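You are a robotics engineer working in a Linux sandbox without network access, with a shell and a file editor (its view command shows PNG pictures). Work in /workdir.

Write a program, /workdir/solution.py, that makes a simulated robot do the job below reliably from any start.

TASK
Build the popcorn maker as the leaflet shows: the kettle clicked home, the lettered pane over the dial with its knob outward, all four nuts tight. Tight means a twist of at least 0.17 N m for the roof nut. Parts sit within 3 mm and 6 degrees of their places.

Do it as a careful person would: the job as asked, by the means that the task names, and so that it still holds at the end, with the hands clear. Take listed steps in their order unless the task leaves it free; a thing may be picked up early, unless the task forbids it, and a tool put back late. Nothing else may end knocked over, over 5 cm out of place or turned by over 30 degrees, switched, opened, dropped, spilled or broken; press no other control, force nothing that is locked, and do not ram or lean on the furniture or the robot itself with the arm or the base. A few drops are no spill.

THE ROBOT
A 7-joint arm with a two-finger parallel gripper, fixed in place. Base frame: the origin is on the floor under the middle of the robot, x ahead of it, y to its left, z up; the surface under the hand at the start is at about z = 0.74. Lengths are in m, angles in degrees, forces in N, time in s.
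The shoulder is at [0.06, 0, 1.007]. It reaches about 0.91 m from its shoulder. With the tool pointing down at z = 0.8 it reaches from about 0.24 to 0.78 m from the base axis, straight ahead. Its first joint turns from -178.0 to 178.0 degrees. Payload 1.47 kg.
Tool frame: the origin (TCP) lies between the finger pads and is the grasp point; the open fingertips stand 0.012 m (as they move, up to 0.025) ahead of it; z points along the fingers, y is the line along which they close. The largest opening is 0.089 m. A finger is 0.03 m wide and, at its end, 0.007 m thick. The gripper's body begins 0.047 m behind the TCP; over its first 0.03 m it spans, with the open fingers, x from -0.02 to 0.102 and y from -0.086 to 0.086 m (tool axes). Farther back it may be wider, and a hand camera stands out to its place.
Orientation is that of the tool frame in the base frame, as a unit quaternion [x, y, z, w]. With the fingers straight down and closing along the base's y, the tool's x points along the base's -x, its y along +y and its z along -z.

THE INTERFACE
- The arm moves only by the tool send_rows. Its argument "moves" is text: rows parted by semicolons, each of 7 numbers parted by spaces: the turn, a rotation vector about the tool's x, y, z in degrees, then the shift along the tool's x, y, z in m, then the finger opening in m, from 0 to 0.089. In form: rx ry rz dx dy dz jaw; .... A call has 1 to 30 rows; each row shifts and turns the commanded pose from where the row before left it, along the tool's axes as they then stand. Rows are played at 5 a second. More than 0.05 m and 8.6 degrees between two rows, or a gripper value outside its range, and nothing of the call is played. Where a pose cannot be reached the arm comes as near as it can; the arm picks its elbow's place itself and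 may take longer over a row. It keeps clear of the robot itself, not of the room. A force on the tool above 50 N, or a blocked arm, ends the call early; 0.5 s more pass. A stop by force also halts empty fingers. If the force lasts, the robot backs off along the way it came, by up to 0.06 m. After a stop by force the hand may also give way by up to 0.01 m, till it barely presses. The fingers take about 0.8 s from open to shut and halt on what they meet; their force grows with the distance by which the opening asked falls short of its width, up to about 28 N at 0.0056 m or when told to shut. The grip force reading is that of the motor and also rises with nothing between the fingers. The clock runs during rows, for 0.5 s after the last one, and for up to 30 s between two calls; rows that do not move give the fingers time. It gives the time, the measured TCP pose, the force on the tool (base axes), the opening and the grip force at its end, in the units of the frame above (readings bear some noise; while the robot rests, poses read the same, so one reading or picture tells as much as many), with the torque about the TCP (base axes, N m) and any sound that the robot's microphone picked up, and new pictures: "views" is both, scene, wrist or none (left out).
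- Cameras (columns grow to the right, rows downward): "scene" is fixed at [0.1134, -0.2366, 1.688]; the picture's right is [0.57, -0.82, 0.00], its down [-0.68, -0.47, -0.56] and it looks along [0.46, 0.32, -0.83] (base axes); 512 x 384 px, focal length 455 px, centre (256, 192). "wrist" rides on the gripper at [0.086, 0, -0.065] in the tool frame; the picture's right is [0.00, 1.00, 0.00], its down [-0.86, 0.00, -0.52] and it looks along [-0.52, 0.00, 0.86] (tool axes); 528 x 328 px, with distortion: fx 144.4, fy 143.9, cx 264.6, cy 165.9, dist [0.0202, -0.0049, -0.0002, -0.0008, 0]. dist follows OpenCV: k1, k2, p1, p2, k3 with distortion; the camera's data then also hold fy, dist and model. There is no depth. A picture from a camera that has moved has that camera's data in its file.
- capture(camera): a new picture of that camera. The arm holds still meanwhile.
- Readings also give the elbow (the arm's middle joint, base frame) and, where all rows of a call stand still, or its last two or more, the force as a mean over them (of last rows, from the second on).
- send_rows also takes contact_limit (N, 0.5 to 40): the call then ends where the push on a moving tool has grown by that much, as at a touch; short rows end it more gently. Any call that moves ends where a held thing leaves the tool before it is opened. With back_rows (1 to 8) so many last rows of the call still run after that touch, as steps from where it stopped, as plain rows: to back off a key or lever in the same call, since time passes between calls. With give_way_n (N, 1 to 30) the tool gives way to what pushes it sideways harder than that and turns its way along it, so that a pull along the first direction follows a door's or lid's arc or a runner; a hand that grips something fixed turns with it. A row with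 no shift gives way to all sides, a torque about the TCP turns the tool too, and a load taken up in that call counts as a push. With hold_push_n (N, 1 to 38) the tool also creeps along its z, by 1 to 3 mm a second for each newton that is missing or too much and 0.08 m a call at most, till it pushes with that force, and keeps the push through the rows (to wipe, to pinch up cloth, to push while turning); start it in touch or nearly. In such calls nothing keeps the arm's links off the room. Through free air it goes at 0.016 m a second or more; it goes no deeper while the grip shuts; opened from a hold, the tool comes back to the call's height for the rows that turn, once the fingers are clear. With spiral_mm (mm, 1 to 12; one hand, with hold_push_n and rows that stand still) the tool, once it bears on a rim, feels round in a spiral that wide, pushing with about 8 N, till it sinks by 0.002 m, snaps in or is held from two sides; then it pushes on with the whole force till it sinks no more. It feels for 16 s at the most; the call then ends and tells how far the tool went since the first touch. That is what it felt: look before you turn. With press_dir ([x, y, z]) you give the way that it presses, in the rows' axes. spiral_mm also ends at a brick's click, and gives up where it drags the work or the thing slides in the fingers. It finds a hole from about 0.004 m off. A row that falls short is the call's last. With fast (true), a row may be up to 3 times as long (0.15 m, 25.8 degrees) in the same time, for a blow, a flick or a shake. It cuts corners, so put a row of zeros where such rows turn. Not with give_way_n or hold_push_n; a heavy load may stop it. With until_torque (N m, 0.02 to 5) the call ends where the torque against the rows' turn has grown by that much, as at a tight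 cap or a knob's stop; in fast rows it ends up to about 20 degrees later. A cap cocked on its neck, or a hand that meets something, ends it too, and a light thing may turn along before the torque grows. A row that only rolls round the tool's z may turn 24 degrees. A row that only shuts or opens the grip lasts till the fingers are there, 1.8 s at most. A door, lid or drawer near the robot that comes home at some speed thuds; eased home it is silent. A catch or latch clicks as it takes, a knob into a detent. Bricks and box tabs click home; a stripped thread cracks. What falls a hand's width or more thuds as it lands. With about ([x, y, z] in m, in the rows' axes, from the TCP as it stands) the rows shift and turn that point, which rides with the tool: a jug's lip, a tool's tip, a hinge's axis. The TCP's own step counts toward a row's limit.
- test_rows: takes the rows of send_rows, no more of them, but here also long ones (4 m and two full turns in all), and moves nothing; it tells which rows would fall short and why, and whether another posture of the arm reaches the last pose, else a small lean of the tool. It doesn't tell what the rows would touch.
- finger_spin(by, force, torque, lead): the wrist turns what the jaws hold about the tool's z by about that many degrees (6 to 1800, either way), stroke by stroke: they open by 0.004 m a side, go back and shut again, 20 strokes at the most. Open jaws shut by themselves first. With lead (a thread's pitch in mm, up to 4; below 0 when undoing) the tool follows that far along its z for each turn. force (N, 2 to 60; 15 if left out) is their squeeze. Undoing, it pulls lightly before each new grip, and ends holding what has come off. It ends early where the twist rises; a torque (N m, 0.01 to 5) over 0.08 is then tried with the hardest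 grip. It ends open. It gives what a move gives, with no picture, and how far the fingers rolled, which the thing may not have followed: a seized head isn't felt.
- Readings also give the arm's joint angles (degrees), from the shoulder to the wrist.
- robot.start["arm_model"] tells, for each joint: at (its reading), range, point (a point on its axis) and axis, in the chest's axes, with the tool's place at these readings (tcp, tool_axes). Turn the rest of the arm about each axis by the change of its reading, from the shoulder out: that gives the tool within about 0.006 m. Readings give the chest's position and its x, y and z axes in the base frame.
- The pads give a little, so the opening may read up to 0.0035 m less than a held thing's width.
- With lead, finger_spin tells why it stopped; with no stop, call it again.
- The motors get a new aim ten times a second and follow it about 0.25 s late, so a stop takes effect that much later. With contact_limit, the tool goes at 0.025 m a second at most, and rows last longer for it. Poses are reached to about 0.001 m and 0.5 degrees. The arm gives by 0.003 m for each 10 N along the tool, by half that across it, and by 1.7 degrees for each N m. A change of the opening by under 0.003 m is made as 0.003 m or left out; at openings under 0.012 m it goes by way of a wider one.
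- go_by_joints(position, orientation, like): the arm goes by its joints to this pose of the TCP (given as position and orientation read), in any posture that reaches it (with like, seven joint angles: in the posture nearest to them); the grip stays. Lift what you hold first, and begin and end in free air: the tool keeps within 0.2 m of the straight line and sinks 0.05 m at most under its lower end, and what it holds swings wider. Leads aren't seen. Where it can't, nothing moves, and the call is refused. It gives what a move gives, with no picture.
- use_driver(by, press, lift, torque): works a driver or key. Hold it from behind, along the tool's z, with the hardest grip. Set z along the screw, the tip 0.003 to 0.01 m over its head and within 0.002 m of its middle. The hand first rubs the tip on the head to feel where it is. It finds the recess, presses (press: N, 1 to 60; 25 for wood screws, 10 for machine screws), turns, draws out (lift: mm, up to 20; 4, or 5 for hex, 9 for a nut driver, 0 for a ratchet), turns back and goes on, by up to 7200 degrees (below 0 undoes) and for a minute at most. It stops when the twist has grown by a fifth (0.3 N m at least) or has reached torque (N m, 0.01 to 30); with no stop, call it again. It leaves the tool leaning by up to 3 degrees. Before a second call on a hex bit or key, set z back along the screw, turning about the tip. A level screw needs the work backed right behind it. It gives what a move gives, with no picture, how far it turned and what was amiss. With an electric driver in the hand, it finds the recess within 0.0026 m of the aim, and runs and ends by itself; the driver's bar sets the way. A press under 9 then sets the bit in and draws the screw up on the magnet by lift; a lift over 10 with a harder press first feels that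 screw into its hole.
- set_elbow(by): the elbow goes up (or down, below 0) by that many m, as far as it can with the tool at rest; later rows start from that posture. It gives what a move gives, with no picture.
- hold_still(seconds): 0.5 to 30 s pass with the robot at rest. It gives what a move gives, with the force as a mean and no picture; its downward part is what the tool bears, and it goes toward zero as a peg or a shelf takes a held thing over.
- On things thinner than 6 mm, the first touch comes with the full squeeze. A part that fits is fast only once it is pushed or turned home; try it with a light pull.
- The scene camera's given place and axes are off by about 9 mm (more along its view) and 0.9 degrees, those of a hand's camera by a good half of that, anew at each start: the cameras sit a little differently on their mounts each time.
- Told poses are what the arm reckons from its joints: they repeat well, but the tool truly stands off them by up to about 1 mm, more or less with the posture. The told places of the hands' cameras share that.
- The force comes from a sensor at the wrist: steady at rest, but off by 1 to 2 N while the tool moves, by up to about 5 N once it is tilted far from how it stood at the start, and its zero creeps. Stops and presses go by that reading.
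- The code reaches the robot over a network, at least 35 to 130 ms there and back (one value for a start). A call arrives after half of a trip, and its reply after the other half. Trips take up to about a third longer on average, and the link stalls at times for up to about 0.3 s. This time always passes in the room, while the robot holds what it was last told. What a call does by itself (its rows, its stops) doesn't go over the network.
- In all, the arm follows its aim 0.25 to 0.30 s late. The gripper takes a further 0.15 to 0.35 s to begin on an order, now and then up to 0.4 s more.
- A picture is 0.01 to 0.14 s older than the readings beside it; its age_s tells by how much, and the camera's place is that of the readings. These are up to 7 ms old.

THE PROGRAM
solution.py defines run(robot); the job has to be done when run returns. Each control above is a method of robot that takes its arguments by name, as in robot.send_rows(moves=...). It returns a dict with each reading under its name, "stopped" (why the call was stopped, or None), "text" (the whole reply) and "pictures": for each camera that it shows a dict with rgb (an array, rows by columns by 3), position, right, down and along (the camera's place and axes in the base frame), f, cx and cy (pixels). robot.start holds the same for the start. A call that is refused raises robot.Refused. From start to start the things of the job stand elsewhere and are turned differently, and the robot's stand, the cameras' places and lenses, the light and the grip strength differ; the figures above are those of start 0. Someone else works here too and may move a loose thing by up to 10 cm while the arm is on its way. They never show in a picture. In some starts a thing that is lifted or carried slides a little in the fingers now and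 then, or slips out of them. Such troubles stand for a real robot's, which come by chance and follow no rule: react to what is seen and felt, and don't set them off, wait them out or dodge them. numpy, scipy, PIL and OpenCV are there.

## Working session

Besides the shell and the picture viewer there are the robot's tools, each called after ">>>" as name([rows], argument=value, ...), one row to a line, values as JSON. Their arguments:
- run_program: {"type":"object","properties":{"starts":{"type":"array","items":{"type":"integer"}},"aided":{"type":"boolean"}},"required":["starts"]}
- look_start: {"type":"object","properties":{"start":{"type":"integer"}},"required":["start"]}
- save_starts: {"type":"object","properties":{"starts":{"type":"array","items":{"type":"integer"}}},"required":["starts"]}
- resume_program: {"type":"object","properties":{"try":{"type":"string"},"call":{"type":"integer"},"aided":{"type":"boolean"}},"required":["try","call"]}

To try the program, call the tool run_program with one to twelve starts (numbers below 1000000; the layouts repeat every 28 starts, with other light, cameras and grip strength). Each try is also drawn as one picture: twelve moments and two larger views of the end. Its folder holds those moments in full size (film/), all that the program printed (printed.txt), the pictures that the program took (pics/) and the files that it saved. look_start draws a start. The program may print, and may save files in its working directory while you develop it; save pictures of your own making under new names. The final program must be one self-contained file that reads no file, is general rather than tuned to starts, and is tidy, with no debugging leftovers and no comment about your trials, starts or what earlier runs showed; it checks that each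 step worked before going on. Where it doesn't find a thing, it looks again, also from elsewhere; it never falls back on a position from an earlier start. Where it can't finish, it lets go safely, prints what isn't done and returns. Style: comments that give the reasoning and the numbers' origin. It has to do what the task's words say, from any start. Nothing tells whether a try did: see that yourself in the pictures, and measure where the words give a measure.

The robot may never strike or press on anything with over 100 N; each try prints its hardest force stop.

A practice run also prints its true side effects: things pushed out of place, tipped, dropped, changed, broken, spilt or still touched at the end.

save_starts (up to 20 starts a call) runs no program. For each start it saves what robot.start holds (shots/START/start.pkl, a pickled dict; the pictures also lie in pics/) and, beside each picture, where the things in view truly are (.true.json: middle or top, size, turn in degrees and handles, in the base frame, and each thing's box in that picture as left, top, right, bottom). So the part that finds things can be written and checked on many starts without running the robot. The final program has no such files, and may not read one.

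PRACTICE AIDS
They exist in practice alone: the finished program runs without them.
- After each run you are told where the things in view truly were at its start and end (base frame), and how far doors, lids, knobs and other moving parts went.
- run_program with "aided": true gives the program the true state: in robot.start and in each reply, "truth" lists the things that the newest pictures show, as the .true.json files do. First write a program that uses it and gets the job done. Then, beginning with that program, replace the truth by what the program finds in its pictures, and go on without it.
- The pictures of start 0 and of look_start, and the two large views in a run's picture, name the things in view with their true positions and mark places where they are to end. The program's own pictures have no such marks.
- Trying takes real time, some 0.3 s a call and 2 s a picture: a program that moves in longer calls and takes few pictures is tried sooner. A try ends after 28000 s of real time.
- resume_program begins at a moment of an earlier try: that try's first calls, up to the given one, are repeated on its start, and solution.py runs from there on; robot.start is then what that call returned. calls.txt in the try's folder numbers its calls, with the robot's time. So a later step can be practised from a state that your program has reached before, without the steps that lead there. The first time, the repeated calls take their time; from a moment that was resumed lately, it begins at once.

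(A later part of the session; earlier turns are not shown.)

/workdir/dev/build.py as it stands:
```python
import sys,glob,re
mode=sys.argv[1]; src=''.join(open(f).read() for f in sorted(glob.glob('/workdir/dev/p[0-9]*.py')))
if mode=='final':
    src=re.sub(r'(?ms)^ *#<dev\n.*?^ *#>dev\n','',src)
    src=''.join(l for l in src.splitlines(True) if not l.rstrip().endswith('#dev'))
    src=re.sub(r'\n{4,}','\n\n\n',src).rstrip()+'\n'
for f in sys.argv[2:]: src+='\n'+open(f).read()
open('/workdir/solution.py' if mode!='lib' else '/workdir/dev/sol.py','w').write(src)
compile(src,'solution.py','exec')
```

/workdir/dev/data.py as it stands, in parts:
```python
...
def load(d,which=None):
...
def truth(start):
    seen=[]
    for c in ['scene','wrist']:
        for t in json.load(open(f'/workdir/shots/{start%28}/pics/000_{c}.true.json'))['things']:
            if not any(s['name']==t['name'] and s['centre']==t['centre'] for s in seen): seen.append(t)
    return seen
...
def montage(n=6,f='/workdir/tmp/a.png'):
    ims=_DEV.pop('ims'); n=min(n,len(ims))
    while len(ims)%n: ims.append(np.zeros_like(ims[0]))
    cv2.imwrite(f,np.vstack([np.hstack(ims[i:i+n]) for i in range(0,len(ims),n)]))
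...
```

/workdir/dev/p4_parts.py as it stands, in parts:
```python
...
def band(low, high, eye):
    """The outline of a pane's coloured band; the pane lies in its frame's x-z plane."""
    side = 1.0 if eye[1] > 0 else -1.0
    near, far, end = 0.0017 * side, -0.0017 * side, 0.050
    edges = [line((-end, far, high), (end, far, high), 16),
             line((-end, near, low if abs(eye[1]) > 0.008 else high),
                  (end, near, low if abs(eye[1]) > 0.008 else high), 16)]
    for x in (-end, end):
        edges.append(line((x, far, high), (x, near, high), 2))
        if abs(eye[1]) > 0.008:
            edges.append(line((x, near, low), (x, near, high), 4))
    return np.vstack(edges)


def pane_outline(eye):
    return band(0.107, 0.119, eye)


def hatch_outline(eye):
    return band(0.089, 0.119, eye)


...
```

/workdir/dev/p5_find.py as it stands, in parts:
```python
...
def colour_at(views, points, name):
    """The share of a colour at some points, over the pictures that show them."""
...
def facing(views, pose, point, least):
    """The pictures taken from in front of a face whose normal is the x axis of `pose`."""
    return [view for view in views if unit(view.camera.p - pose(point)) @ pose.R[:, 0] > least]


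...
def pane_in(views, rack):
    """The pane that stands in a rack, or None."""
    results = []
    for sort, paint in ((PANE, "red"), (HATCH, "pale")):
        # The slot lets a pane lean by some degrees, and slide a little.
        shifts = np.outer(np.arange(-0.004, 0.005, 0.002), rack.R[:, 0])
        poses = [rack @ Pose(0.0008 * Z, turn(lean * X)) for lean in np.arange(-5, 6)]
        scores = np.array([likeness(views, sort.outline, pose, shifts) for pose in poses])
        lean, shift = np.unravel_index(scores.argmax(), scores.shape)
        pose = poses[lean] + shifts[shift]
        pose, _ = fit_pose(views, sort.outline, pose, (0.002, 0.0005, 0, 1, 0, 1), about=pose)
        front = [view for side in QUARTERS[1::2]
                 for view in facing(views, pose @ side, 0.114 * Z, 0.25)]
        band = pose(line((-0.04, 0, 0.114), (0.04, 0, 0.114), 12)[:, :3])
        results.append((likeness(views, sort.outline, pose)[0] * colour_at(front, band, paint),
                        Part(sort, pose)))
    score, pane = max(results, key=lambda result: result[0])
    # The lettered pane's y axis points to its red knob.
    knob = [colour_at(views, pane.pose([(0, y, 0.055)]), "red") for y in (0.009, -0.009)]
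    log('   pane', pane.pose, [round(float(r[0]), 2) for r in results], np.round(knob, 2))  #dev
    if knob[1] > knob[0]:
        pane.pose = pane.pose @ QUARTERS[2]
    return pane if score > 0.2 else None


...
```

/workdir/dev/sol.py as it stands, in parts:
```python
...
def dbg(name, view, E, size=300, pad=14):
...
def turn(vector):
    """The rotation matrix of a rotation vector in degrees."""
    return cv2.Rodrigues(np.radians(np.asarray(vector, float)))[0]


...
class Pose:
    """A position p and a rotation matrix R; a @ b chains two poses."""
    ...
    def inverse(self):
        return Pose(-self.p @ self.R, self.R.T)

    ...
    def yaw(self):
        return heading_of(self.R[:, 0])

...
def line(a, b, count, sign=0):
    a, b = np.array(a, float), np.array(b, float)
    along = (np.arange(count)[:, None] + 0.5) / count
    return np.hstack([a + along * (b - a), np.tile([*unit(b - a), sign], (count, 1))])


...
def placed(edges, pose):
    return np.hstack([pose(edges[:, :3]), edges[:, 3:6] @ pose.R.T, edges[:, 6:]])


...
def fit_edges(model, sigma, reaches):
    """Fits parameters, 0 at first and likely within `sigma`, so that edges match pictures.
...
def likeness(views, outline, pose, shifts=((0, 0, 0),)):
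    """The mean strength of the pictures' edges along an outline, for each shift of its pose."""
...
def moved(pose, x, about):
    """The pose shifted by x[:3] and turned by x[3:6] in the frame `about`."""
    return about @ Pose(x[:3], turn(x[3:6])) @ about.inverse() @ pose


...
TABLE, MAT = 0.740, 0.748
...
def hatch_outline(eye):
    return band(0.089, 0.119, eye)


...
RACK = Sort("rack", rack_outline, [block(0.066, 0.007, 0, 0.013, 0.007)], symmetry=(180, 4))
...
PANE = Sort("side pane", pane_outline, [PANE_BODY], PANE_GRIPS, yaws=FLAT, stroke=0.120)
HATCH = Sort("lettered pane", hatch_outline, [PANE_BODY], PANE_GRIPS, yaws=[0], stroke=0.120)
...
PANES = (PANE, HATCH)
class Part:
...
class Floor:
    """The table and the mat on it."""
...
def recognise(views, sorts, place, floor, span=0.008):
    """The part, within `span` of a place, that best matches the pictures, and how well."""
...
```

View /workdir/tmp/a.png

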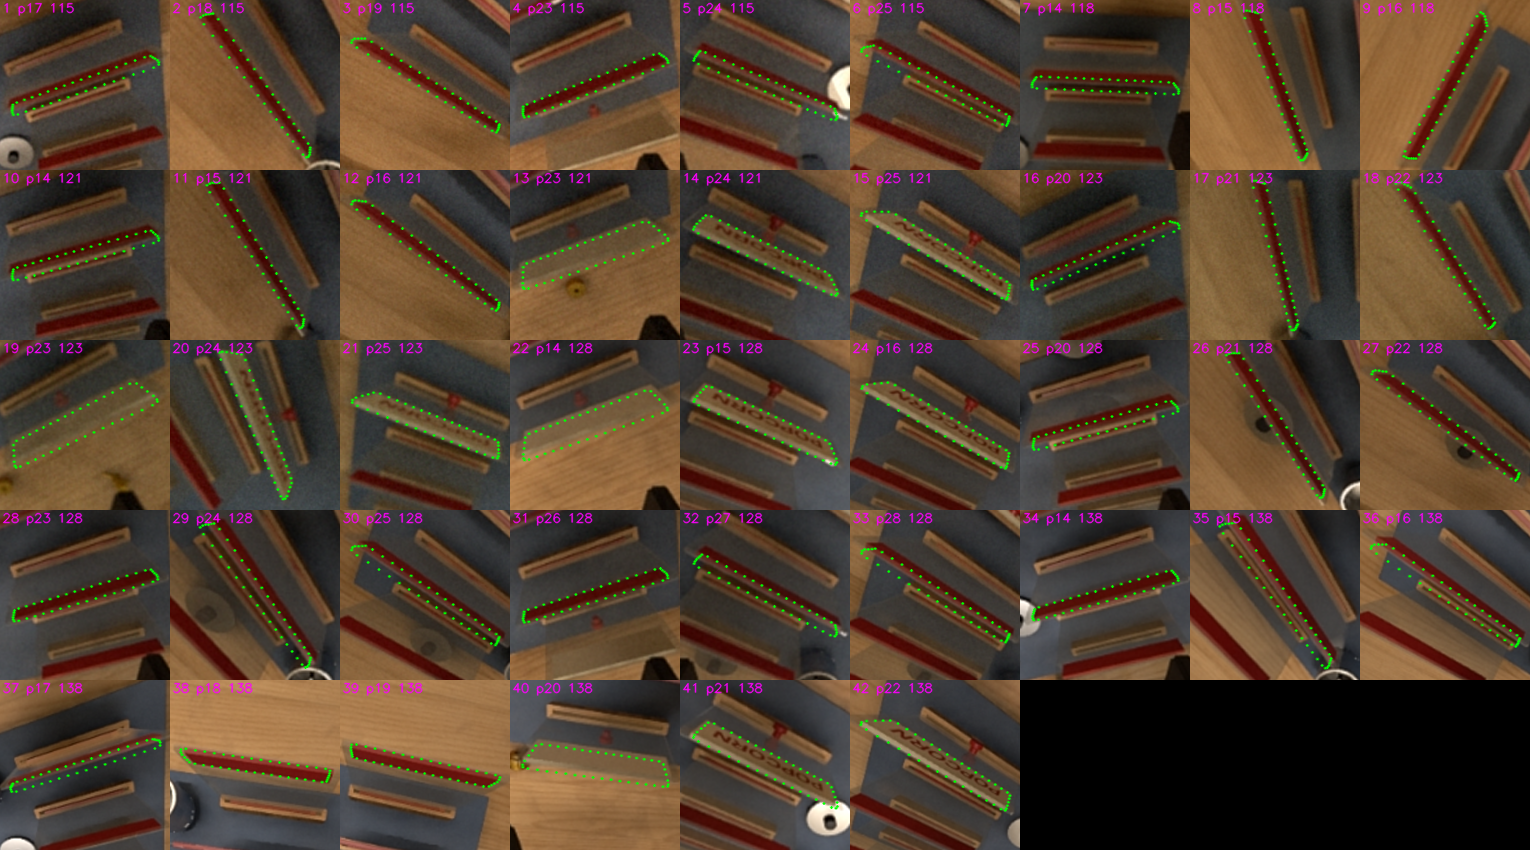

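```bash
cd /workdir && cat > tmp/m10.py <<'E'
import sys,time; sys.path.insert(0,'/workdir/dev')
from data import *
import sol
for t in truth(115):
    if 'pane' in t['name'] or 'rack' in t['name']: print({k:v for k,v in t.items() if k!='box'})
L=[]; sol.log=lambda *a:L.append(a)
for d in sorted(glob.glob('/workdir/runs/020*')):
    vs=load(d); st=int(d[-3:]); T=truth(st); cl=[v for v in vs if v.meta['tag'].startswith('close')]
    fl=Floor.__new__(Floor); post=[t for t in T if 'post' in t['name']]; fl.pose=Pose((post[0]['centre'][0]+.0995,np.mean([t['centre'][1] for t in post])-.28,MAT))
    for k in range(0,len(cl),3):
        tr=cl[k:k+3]; tag=tr[0].meta['tag'][6:]
        if 'pane' not in tag: continue
        tt=[t for v in tr for t in v.meta['truth'] or []]+T
        t=min([t for t in tt if 'pane' in t['name']],key=lambda t:abs(t['centre'][0]-.025-tr[1].camera.p[0]-.05))
        c=np.array(t['centre']); sc,r=recognise(tr,[RACK],c+(.004,0.002,0),fl); rack=r.pose
        sort=HATCH if 'hatch' in t['name'] else PANE
        best=[]
        for z in np.arange(-.004,.012,.001):
            for lean in np.arange(-6,6.1,.5):
                p=rack@Pose(z*Z,turn(lean*X)); sh=np.outer(np.arange(-.004,.005,.002),rack.R[:,0]); s=likeness(tr,sort.outline,p,sh)
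                best.append((s.max(),z,lean,p+sh[s.argmax()]))
        s,z,lean,p=max(best,key=lambda b:b[0])
        print(st,t['name'][:5],round(s,2),round(z,4),lean,rack.yaw.round(),t['foot_top_z'],t['tilt'])
        if st in (121,138):
            for v in tr: dbg(f'{st}',v,placed(sort.outline(p.inverse()(v.camera.p)),p),size=250,pad=8)
montage(6)
E
python3 tmp/m10.py
```

```text
{'name': 'side pane', 'centre': [0.726, -0.28, 0.807], 'size': [0.117, 0.003, 0.119], 'yaw': -90.0, 'tilt': 2, 'foot_top_z': [0.748, 0.867]}
{'name': 'side pane', 'centre': [0.661, -0.28, 0.807], 'size': [0.117, 0.003, 0.119], 'yaw': -90.0, 'tilt': 2, 'foot_top_z': [0.748, 0.867]}
{'name': 'side pane', 'centre': [0.596, -0.28, 0.807], 'size': [0.117, 0.003, 0.119], 'yaw': -90.0, 'tilt': 2, 'foot_top_z': [0.748, 0.867]}
{'name': 'hatch pane', 'centre': [0.525, -0.28, 0.807], 'size': [0.117, 0.015, 0.119], 'yaw': -90.0, 'tilt': 2, 'foot_top_z': [0.747, 0.867]}
115 side  0.64 -0.004 -2.0 90.0 [0.748, 0.867] 2
115 side  0.66 -0.004 -2.5 90.0 [0.748, 0.867] 2
115 hatch 0.57 -0.004 -2.5 90.0 [0.747, 0.867] 2
115 side  0.63 -0.004 -2.0 90.0 [0.748, 0.867] 2
118 side  0.69 0.001 -4.0 90.0 [0.748, 0.867] 2
118 hatch 0.62 -0.004 -2.5 90.0 [0.747, 0.867] 2
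118 side  0.61 0.001 -0.5 90.0 [0.748, 0.867] 2
118 side  0.59 0.001 -0.5 90.0 [0.748, 0.867] 2
121 side  0.69 -0.004 -2.5 90.0 [0.748, 0.867] 2
121 side  0.67 -0.004 -2.0 90.0 [0.748, 0.867] 2
121 side  0.64 -0.004 -2.5 90.0 [0.748, 0.867] 2
121 hatch 0.57 -0.003 -2.5 90.0 [0.747, 0.867] 2
123 side  0.63 -0.004 -2.0 90.0 [0.748, 0.867] 2
123 side  0.61 -0.004 -2.5 91.0 [0.748, 0.867] 2
123 hatch 0.53 -0.003 -2.5 91.0 [0.747, 0.867] 2
123 side  0.65 -0.004 -2.0 90.0 [0.748, 0.867] 2
128 hatch 0.59 -0.004 -2.5 90.0 [0.747, 0.867] 2
128 side  0.67 -0.004 -2.5 90.0 [0.748, 0.867] 2
128 side  0.65 -0.004 -2.0 90.0 [0.748, 0.867] 2
128 side  0.65 -0.004 -2.0 90.0 [0.748, 0.867] 2
138 side  0.64 -0.004 -2.5 90.0 [0.748, 0.867] 2
138 side  0.7 -0.003 -3.0 90.0 [0.748, 0.867] 2
138 hatch 0.61 -0.004 -2.5 90.0 [0.747, 0.867] 2
138 side  0.64 -0.004 -2.5 90.0 [0.748, 0.867] 2
```

View /workdir/tmp/a.png

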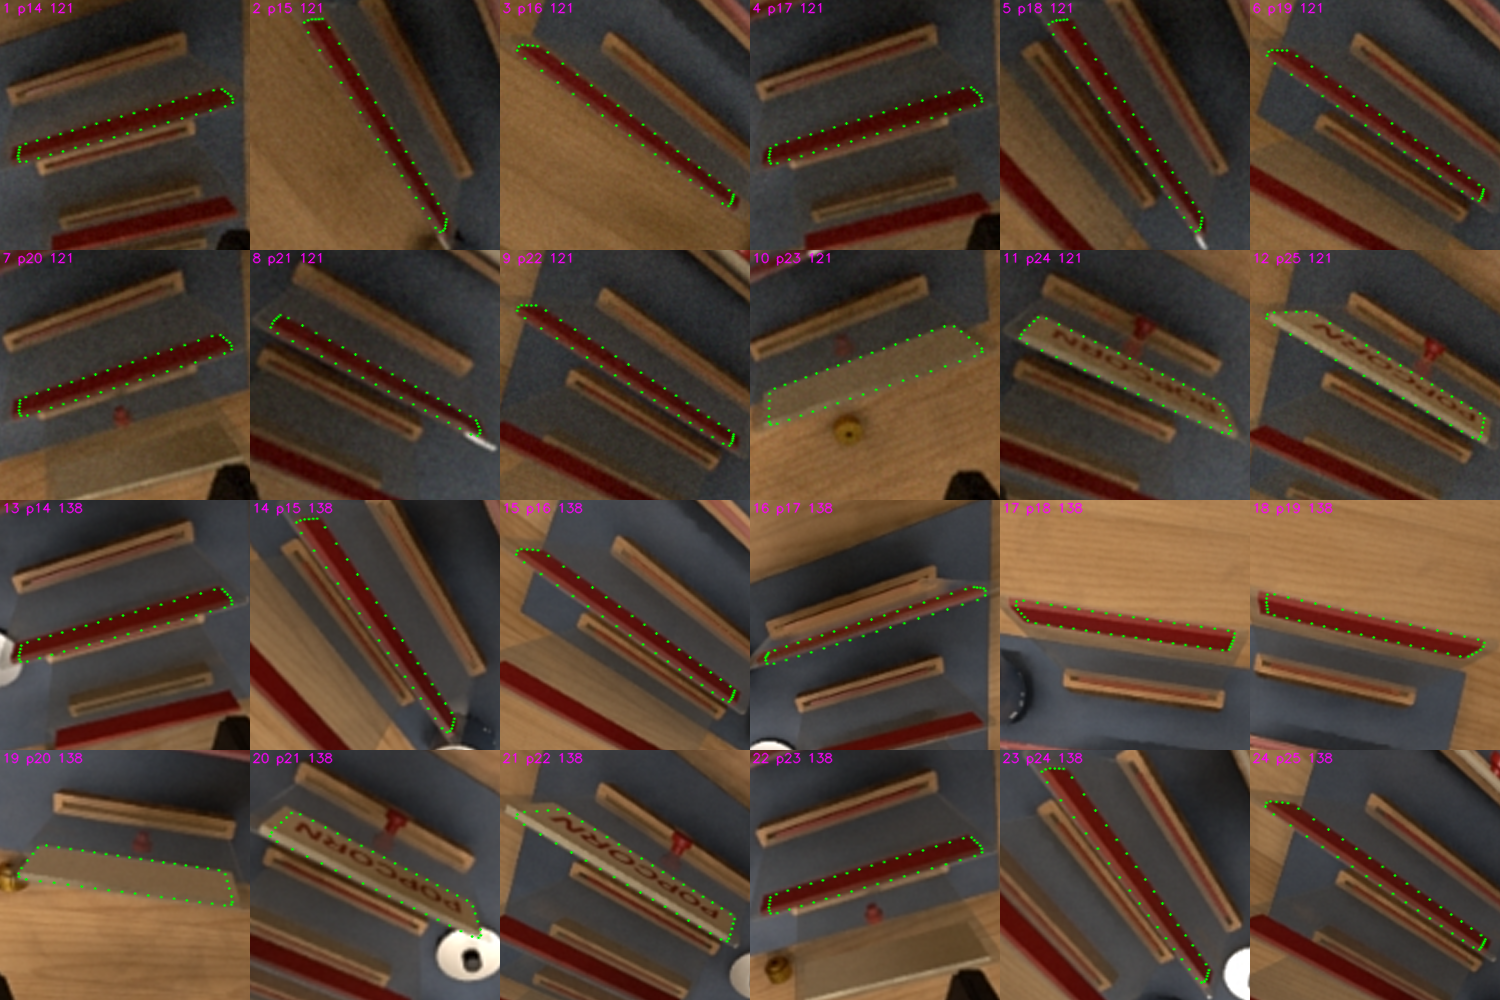

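```bash
cd /workdir && cat > tmp/m11.py <<'E'
import sys,time; sys.path.insert(0,'/workdir/dev')
from data import *
import sol
L=[]; sol.log=lambda *a:L.append(a)
def band2(low,high,end,th,eye):
    side = 1.0 if eye[1] > 0 else -1.0
    near, far = th * side, -th * side
    return np.vstack([line((-end, far, high), (end, far, high), 24),line((-end, near, low),(end, near, low), 24)]+[line((x, near, low), (x, near, high), 5) for x in (-end,end)])
for d in sorted(glob.glob('/workdir/runs/020*')):
    vs=load(d); st=int(d[-3:]); T=truth(st); cl=[v for v in vs if v.meta['tag'].startswith('close')]
    fl=Floor.__new__(Floor); post=[t for t in T if 'post' in t['name']]; fl.pose=Pose((post[0]['centre'][0]+.0995,np.mean([t['centre'][1] for t in post])-.28,MAT))
    for k in range(0,len(cl),3):
        tr=cl[k:k+3]; tag=tr[0].meta['tag'][6:]
        if 'pane' not in tag: continue
        tt=[t for v in tr for t in v.meta['truth'] or []]+T
        t=min([t for t in tt if 'pane' in t['name']],key=lambda t:abs(t['centre'][0]-.025-tr[1].camera.p[0]-.05))
        c=np.array(t['centre']); sc,r=recognise(tr,[RACK],c+(.004,0.002,0),fl); rack=r.pose
        H='hatch' in t['name']
        p0=rack@Pose(0*Z,turn(-2.4*X)); b0=np.array([.087 if H else .104,.115,.051,.0017])
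        def model(x,f):
            p=moved(p0,np.array([x[0],0,0,x[1],0,x[2]]),p0); b=b0+x[3:]
            return [(v,placed(band2(*b,p0.inverse()(v.camera.p)),p)) for v in tr]
        x,q=fit_edges(model,[.002,1,.5,.002,.002,.002,.0003],(3,2,1.5,1.2))
        print(st,t['name'][:5],round(q,2),np.round(x[:3]*(1e3,1,1),1),np.round((b0+x[3:])*1e3,1))
        if st in (121,138) and (H or c[0]>.72):
            for v,E in model(x,True): dbg(f'{st}',v,E,size=330,pad=18)
montage(3)
E
python3 tmp/m11.py
```

```text
115 side  0.98 [ 0.2  0.2 -0.2] [103.3 115.5  51.1   2.4]
115 side  0.93 [ 0.  -0.2  0.1] [102.3 114.8  51.5   1.7]
115 hatch 0.94 [-0.2 -0.4 -0.1] [ 85.2 116.5  52.    1.9]
115 side  0.98 [-0.1  0.1 -0.3] [103.2 115.3  51.1   2.3]
118 side  0.89 [-0.  -0.1 -0.2] [101.7 113.7  51.5   1.9]
118 hatch 0.94 [-0.1 -0.3 -0.1] [ 84.6 115.5  52.    1.8]
118 side  0.82 [ 0.1  0.2 -0.2] [100.7 114.6  51.5   1.9]
118 side  0.92 [-0.2  0.  -0.1] [101.4 115.7  51.5   1.8]
121 side  0.9 [ 0.1 -0.1 -0. ] [102.7 115.3  51.7   1.7]
121 side  0.97 [ 0.1  0.1 -0.2] [103.6 116.2  51.6   2.2]
121 side  0.94 [-0.  -0.  -0.1] [103.5 117.2  51.4   2. ]
121 hatch 0.93 [-0.  -0.4  0.1] [ 86.3 117.6  51.9   1.8]
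123 side  0.88 [0.4 0.5 0.1] [102.4 115.5  50.7   2. ]
123 side  0.86 [ 0.1 -0.3 -0.3] [103.4 115.   50.8   1.8]
123 hatch 0.91 [ 1.1 -0.2 -0.3] [ 85.  116.4  51.6   1.9]
123 side  0.85 [ 0.7  0.3 -0.1] [102.5 114.6  50.8   2. ]
128 hatch 0.96 [ 0.  -0.4 -0. ] [ 85.3 116.8  51.9   1.8]
128 side  0.96 [ 0.4 -0.1  0. ] [101.3 115.9  51.7   1.5]
128 side  0.93 [ 0.3  0.  -0.1] [102.7 116.   51.6   2.1]
128 side  0.97 [ 0.2 -0.2 -0. ] [101.7 118.7  51.6   1.5]
138 side  0.97 [-0.   0.1 -0.3] [102.4 115.   51.4   2.3]
138 side  1.0 [ 0.1 -0.5  0.1] [101.6 115.8  52.    1.6]
138 hatch 0.97 [-0.2 -0.4 -0.1] [ 85.3 115.2  51.9   2. ]
138 side  0.94 [-0.2 -0.1 -0.2] [102.  116.   51.7   2.1]
```

View /workdir/tmp/a.png

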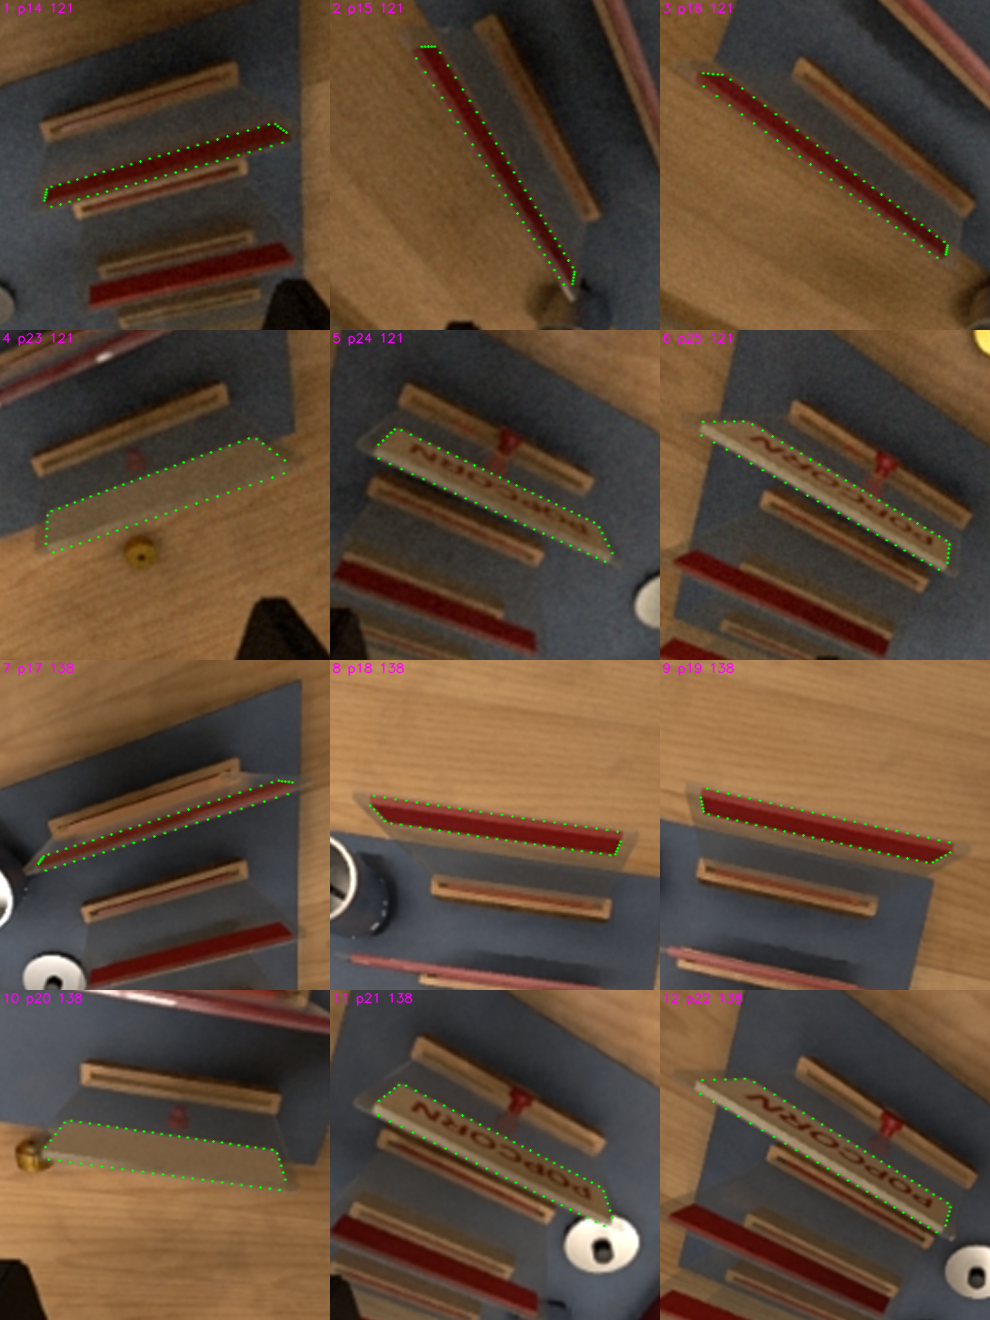

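```bash
cd /workdir && python3 - <<'E'
import re
f='dev/p4_parts.py'; s=open(f).read()
s=s.replace("near, far, end = 0.0017 * side, -0.0017 * side, 0.050","near, far, end = 0.0019 * side, -0.0019 * side, 0.0516")
s=s.replace("band(0.107, 0.119, eye)","band(0.1025, 0.1157, eye)").replace("band(0.089, 0.119, eye)","band(0.0853, 0.1163, eye)")
open(f,'w').write(s)
f='dev/p5_find.py'; s=open(f).read()
s=s.replace("rack @ Pose(0.0008 * Z, turn(lean * X))","rack @ Pose(R=turn(lean * X))")
s=s.replace("facing(views, pose @ side, 0.114 * Z, 0.25)","facing(views, pose @ side, 0.109 * Z, 0.25)").replace("line((-0.04, 0, 0.114), (0.04, 0, 0.114), 12)","line((-0.04, 0, 0.110), (0.04, 0, 0.110), 12)")
open(f,'w').write(s)
E
python3 dev/build.py lib && python3 tmp/m9.py pane
```

```text
115 side  [ 0.661 -0.28 ] rack [ 0.6635 -0.2798] 90.0 0.74 <0.6633 -0.2798 0.7480 yaw 89.8 tilt 2.2> [0.76, 0.0] [0.09 0.  ]
115 side  [ 0.726 -0.28 ] rack [ 0.7286 -0.2797] 89.9 0.7 <0.7289 -0.2798 0.7480 yaw 89.8 tilt 2.9> [0.74, 0.0] [0. 0.]
115 hatch [ 0.525 -0.28 ] rack [ 0.5333 -0.2794] 89.9 0.66 <0.5332 -0.2778 0.7480 yaw 89.3 tilt 2.9> [0.0, 0.0] [0.08 0.  ]
115 side  [ 0.596 -0.28 ] rack [ 0.5986 -0.2794] 90.0 0.77 <0.5983 -0.2793 0.7480 yaw 89.7 tilt 2.2> [0.74, 0.01] [0.1 0. ]
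118 side  [ 0.726 -0.38 ] rack [ 0.7287 -0.3806] 89.6 0.74 <0.7289 -0.3805 0.7480 yaw 89.5 tilt 2.8> [0.79, 0.0] [0. 0.]
118 hatch [ 0.525 -0.38 ] rack [ 0.5332 -0.3801] 89.6 0.72 <0.5334 -0.3798 0.7480 yaw 88.9 tilt 2.8> [0.0, 0.0] [0.05 0.  ]
118 side  [ 0.661 -0.38 ] rack [ 0.6637 -0.3803] 89.7 0.79 <0.6635 -0.3806 0.7480 yaw 89.4 tilt 2.4> [0.67, 0.0] [0. 0.]
118 side  [ 0.596 -0.38 ] rack [ 0.5983 -0.3803] 89.6 0.81 <0.5981 -0.3805 0.7480 yaw 89.5 tilt 2.3> [0.66, 0.0] [0. 0.]
121 side  [ 0.726 -0.23 ] rack [ 0.7281 -0.2309] 89.7 0.68 <0.7285 -0.2308 0.7480 yaw 89.9 tilt 2.8> [0.76, 0.0] [0. 0.]
121 side  [ 0.661 -0.23 ] rack [ 0.6627 -0.2308] 89.9 0.72 <0.6625 -0.2309 0.7480 yaw 89.8 tilt 2.2> [0.75, 0.0] [0.22 0.  ]
121 side  [ 0.596 -0.23 ] rack [ 0.598  -0.2305] 89.8 0.74 <0.5978 -0.2307 0.7480 yaw 89.7 tilt 2.3> [0.73, 0.0] [0. 0.]
121 hatch [ 0.525 -0.23 ] rack [ 0.5328 -0.2304] 89.9 0.65 <0.5329 -0.2302 0.7480 yaw 89.6 tilt 2.7> [0.0, 0.06] [0.67 0.  ]
123 side  [ 0.661 -0.33 ] rack [ 0.6634 -0.3301] 90.3 0.72 <0.6633 -0.3297 0.7480 yaw 90.2 tilt 1.8> [0.54, 0.0] [0. 0.]
123 side  [ 0.726 -0.33 ] rack [ 0.7285 -0.3298] 90.5 0.63 <0.7287 -0.3291 0.7480 yaw 90.3 tilt 2.7> [0.64, 0.0] [0.06 0.15]
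123 hatch [ 0.525 -0.33 ] rack [ 0.5338 -0.3304] 90.5 0.61 <0.5339 -0.3295 0.7480 yaw 90.2 tilt 2.7> [0.0, 0.24] [0.67 0.  ]
123 side  [ 0.596 -0.33 ] rack [ 0.5988 -0.3305] 90.4 0.71 <0.5987 -0.3295 0.7480 yaw 90.2 tilt 2.1> [0.6, 0.0] [0. 0.]
128 hatch [ 0.525 -0.23 ] rack [ 0.5335 -0.23  ] 90.1 0.71 <0.5334 -0.2299 0.7480 yaw 90.1 tilt 2.7> [0.0, 0.05] [0.67 0.  ]
128 side  [ 0.726 -0.23 ] rack [ 0.7284 -0.23  ] 90.1 0.75 <0.7287 -0.2296 0.7480 yaw 90.3 tilt 2.7> [0.77, 0.01] [0. 0.]
128 side  [ 0.661 -0.23 ] rack [ 0.6637 -0.2301] 90.2 0.77 <0.6633 -0.2299 0.7480 yaw 90.2 tilt 2.1> [0.77, 0.0] [0. 0.]
128 side  [ 0.596 -0.23 ] rack [ 0.5986 -0.23  ] 90.1 0.78 <0.5983 -0.2298 0.7480 yaw 90.2 tilt 2.2> [0.74, 0.0] [0. 0.]
138 side  [ 0.711 -0.23 ] rack [ 0.714  -0.2285] 89.8 0.81 <0.7139 -0.2285 0.7480 yaw 89.5 tilt 2.2> [0.76, 0.01] [0. 0.]
138 side  [ 0.776 -0.23 ] rack [ 0.7797 -0.229 ] 89.6 0.73 <0.7796 -0.2290 0.7480 yaw 89.7 tilt 2.9> [0.83, 0.0] [0.33 0.  ]
138 hatch [ 0.575 -0.23 ] rack [ 0.5841 -0.2288] 89.7 0.75 <0.5842 -0.2292 0.7480 yaw 89.7 tilt 2.9> [0.0, 0.19] [0.67 0.  ]
138 side  [ 0.646 -0.23 ] rack [ 0.6491 -0.2287] 89.7 0.82 <0.6489 -0.2288 0.7480 yaw 89.2 tilt 2.4> [0.77, 0.01] [0. 0.]
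```

```bash
cd /workdir && cat > tmp/m12.py <<'E'
import sys,time; sys.path.insert(0,'/workdir/dev')
from data import *
import sol
L=[]; sol.log=lambda *a:L.append(a)
for d in sorted(glob.glob('/workdir/runs/020*')):
    vs=load(d); st=int(d[-3:]); T=truth(st); cl=[v for v in vs if v.meta['tag'].startswith('close')]
    fl=Floor.__new__(Floor); post=[t for t in T if 'post' in t['name']]; fl.pose=Pose((post[0]['centre'][0]+.0995,np.mean([t['centre'][1] for t in post])-.28,MAT))
    for k in range(0,len(cl),3):
        tr=cl[k:k+3]; tag=tr[0].meta['tag'][6:]
        if 'pane' not in tag: continue
        tt=[t for v in tr for t in v.meta['truth'] or []]+T
        t=min([t for t in tt if 'pane' in t['name']],key=lambda t:abs(t['centre'][0]-.025-tr[1].camera.p[0]-.05))
        if 'hatch' not in t['name']: continue
        c=np.array(t['centre']); sc,r=recognise(tr,[RACK],c+(.004,0.002,0),fl); rack=r.pose
        p=rack@Pose(R=turn(-2.6*X)); print(st,t['yaw'],t['centre'],likeness(tr,hatch_outline,p),likeness(tr,pane_outline,p),[np.round(p.inverse()(v.camera.p),3) for v in tr])
        if st in (115,118,123,128):
            for v in tr: dbg(f'{st}',v,placed(np.vstack([hatch_outline(p.inverse()(v.camera.p))[::3],line((0,0,.055),(0,.012,.055),3),line((-.058,0,0),(.058,0,0),3)]),p),size=300,pad=8)
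montage(3)
E
python3 tmp/m12.py
```

```text
115 -90.0 [0.525, -0.28, 0.807] [0.6115] [0.3006] [array([-0.002, -0.09 ,  0.25 ]), array([-0.029,  0.063,  0.256]), array([0.024, 0.062, 0.257])]
118 -90.0 [0.525, -0.38, 0.807] [0.6353] [0.3435] [array([-0.007, -0.088,  0.25 ]), array([-0.03 ,  0.07 ,  0.257]), array([0.029, 0.069, 0.257])]
121 -90.0 [0.525, -0.23, 0.807] [0.6595] [0.3146] [array([ 0.008, -0.087,  0.25 ]), array([-0.029,  0.056,  0.257]), array([0.027, 0.056, 0.256])]
123 -90.0 [0.525, -0.33, 0.807] [0.6048] [0.3429] [array([-0.001, -0.094,  0.254]), array([-0.03 ,  0.061,  0.261]), array([0.024, 0.061, 0.261])]
128 -90.0 [0.525, -0.23, 0.807] [0.6964] [0.3471] [array([-0.003, -0.086,  0.254]), array([-0.027,  0.064,  0.261]), array([0.027, 0.064, 0.261])]
138 -90.0 [0.575, -0.23, 0.807] [0.6786] [0.3971] [array([-0.005, -0.084,  0.247]), array([-0.023,  0.065,  0.253]), array([0.031, 0.066, 0.253])]
```

View /workdir/tmp/a.png

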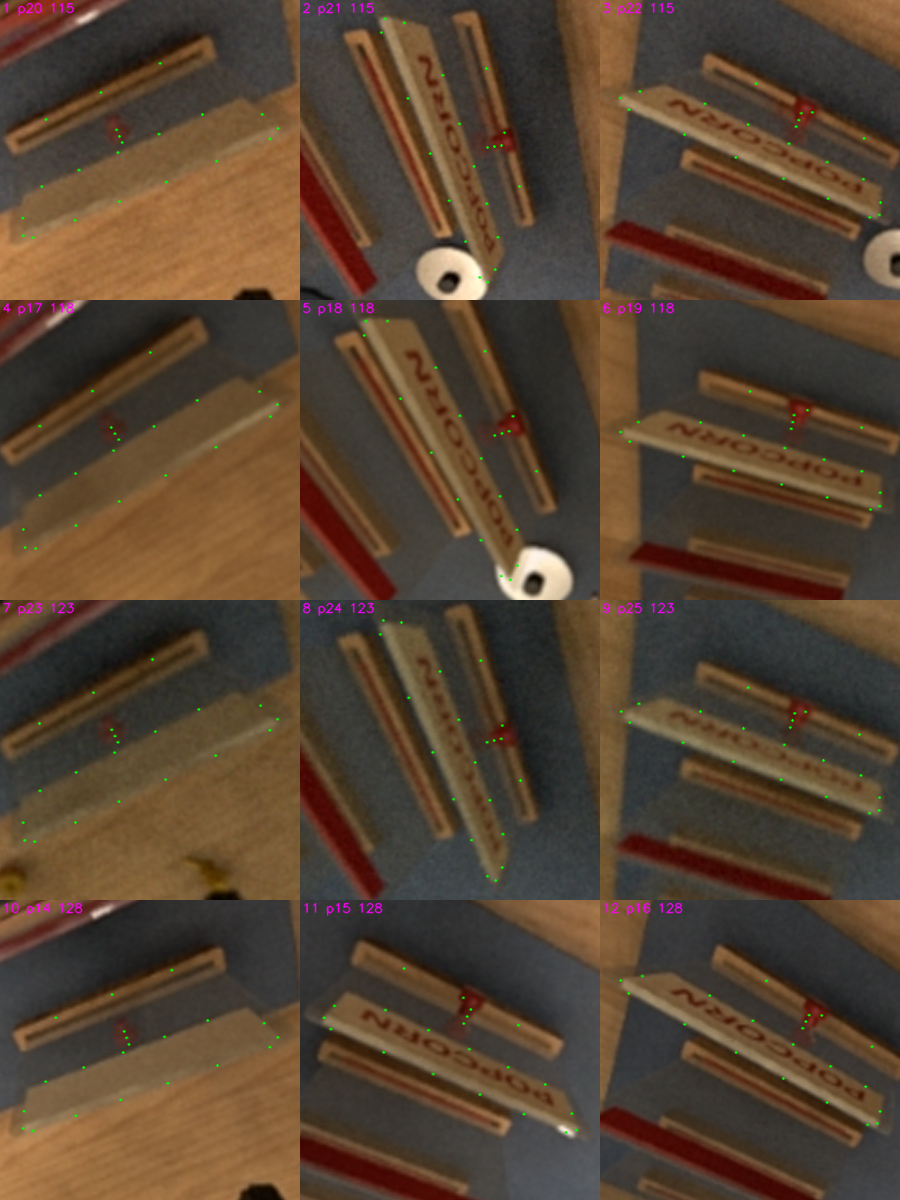

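```bash
cd /workdir && python3 - <<'E'
f='dev/p5_find.py'; s=open(f).read()
s=s.replace('''    for sort, paint in ((PANE, "red"), (HATCH, "pale")):''','''    for sort in PANES:''')
s=s.replace('''        results.append((likeness(views, sort.outline, pose)[0] * colour_at(front, band, paint),
                        Part(sort, pose)))''','''        red = colour_at(front, band, "red")  # a side pane's band is red, the lettered one's not
        results.append((likeness(views, sort.outline, pose)[0] * (red if sort is PANE else 1 - red),
                        Part(sort, pose)))''')
s=s.replace("for y in (0.009, -0.009)]","for y in (0.010, -0.010)]").replace("return pane if score > 0.2 else None","return pane if score > 0.35 else None")
open(f,'w').write(s)
E
python3 dev/build.py lib && python3 tmp/m9.py pane | cut -c1-12,60-
```

```text
115 side  [ <0.6633 -0.2798 0.7480 yaw 89.8 tilt 2.2> [0.76, 0.39] [0.39 0.  ]
115 side  [ 0.7289 -0.2798 0.7480 yaw 89.8 tilt 2.9> [0.74, 0.0] [0. 0.]
115 hatch [ <0.5333 -0.2797 0.7480 yaw 89.8 tilt 2.8> [0.0, 0.63] [0.67 0.  ]
115 side  [ <0.5983 -0.2793 0.7480 yaw 89.7 tilt 2.2> [0.74, 0.42] [0.39 0.  ]
118 side  [ <0.7289 -0.3805 0.7480 yaw 89.5 tilt 2.8> [0.79, 0.0] [0. 0.]
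118 hatch [ <0.5335 -0.3805 0.7480 yaw 89.5 tilt 3.0> [0.0, 0.66] [0.67 0.  ]
118 side  [ <0.6635 -0.3806 0.7480 yaw 89.4 tilt 2.4> [0.67, 0.43] [0. 0.]
118 side  [ <0.5981 -0.3805 0.7480 yaw 89.5 tilt 2.3> [0.66, 0.44] [0. 0.]
121 side  [ <0.7285 -0.2308 0.7480 yaw 89.9 tilt 2.8> [0.76, 0.36] [0. 0.]
121 side  [ <0.6625 -0.2309 0.7480 yaw 89.8 tilt 2.2> [0.75, 0.39] [0.31 0.  ]
121 side  [ <0.5978 -0.2307 0.7480 yaw 89.7 tilt 2.3> [0.73, 0.41] [0. 0.]
121 hatch [ <0.5329 -0.2302 0.7480 yaw 89.6 tilt 2.7> [0.0, 0.66] [0.67 0.  ]
123 side  [ <0.6633 -0.3297 0.7480 yaw 90.2 tilt 1.8> [0.54, 0.41] [0. 0.]
123 side  [ <0.7287 -0.3291 0.7480 yaw 90.3 tilt 2.7> [0.64, 0.35] [0.04 0.  ]
123 hatch [ <0.5339 -0.3295 0.7480 yaw 90.2 tilt 2.7> [0.0, 0.64] [0.67 0.  ]
123 side  [ <0.5987 -0.3295 0.7480 yaw 90.2 tilt 2.1> [0.6, 0.39] [0. 0.]
128 hatch [ <0.5334 -0.2299 0.7480 yaw 90.1 tilt 2.7> [0.0, 0.7] [0.67 0.  ]
128 side  [ <0.7287 -0.2296 0.7480 yaw 90.3 tilt 2.7> [0.77, 0.35] [0. 0.]
128 side  [ <0.6633 -0.2299 0.7480 yaw 90.2 tilt 2.1> [0.77, 0.41] [0.11 0.  ]
128 side  [ <0.5983 -0.2298 0.7480 yaw 90.2 tilt 2.2> [0.74, 0.44] [0. 0.]
138 side  [ <0.7139 -0.2285 0.7480 yaw 89.5 tilt 2.2> [0.76, 0.43] [0. 0.]
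138 side  [ <0.7796 -0.2290 0.7480 yaw 89.7 tilt 2.9> [0.83, 0.0] [0.33 0.  ]
138 hatch [ <0.5842 -0.2292 0.7480 yaw 89.7 tilt 2.9> [0.0, 0.69] [0.67 0.  ]
138 side  [ <0.6489 -0.2288 0.7480 yaw 89.2 tilt 2.4> [0.77, 0.43] [0.12 0.  ]
```

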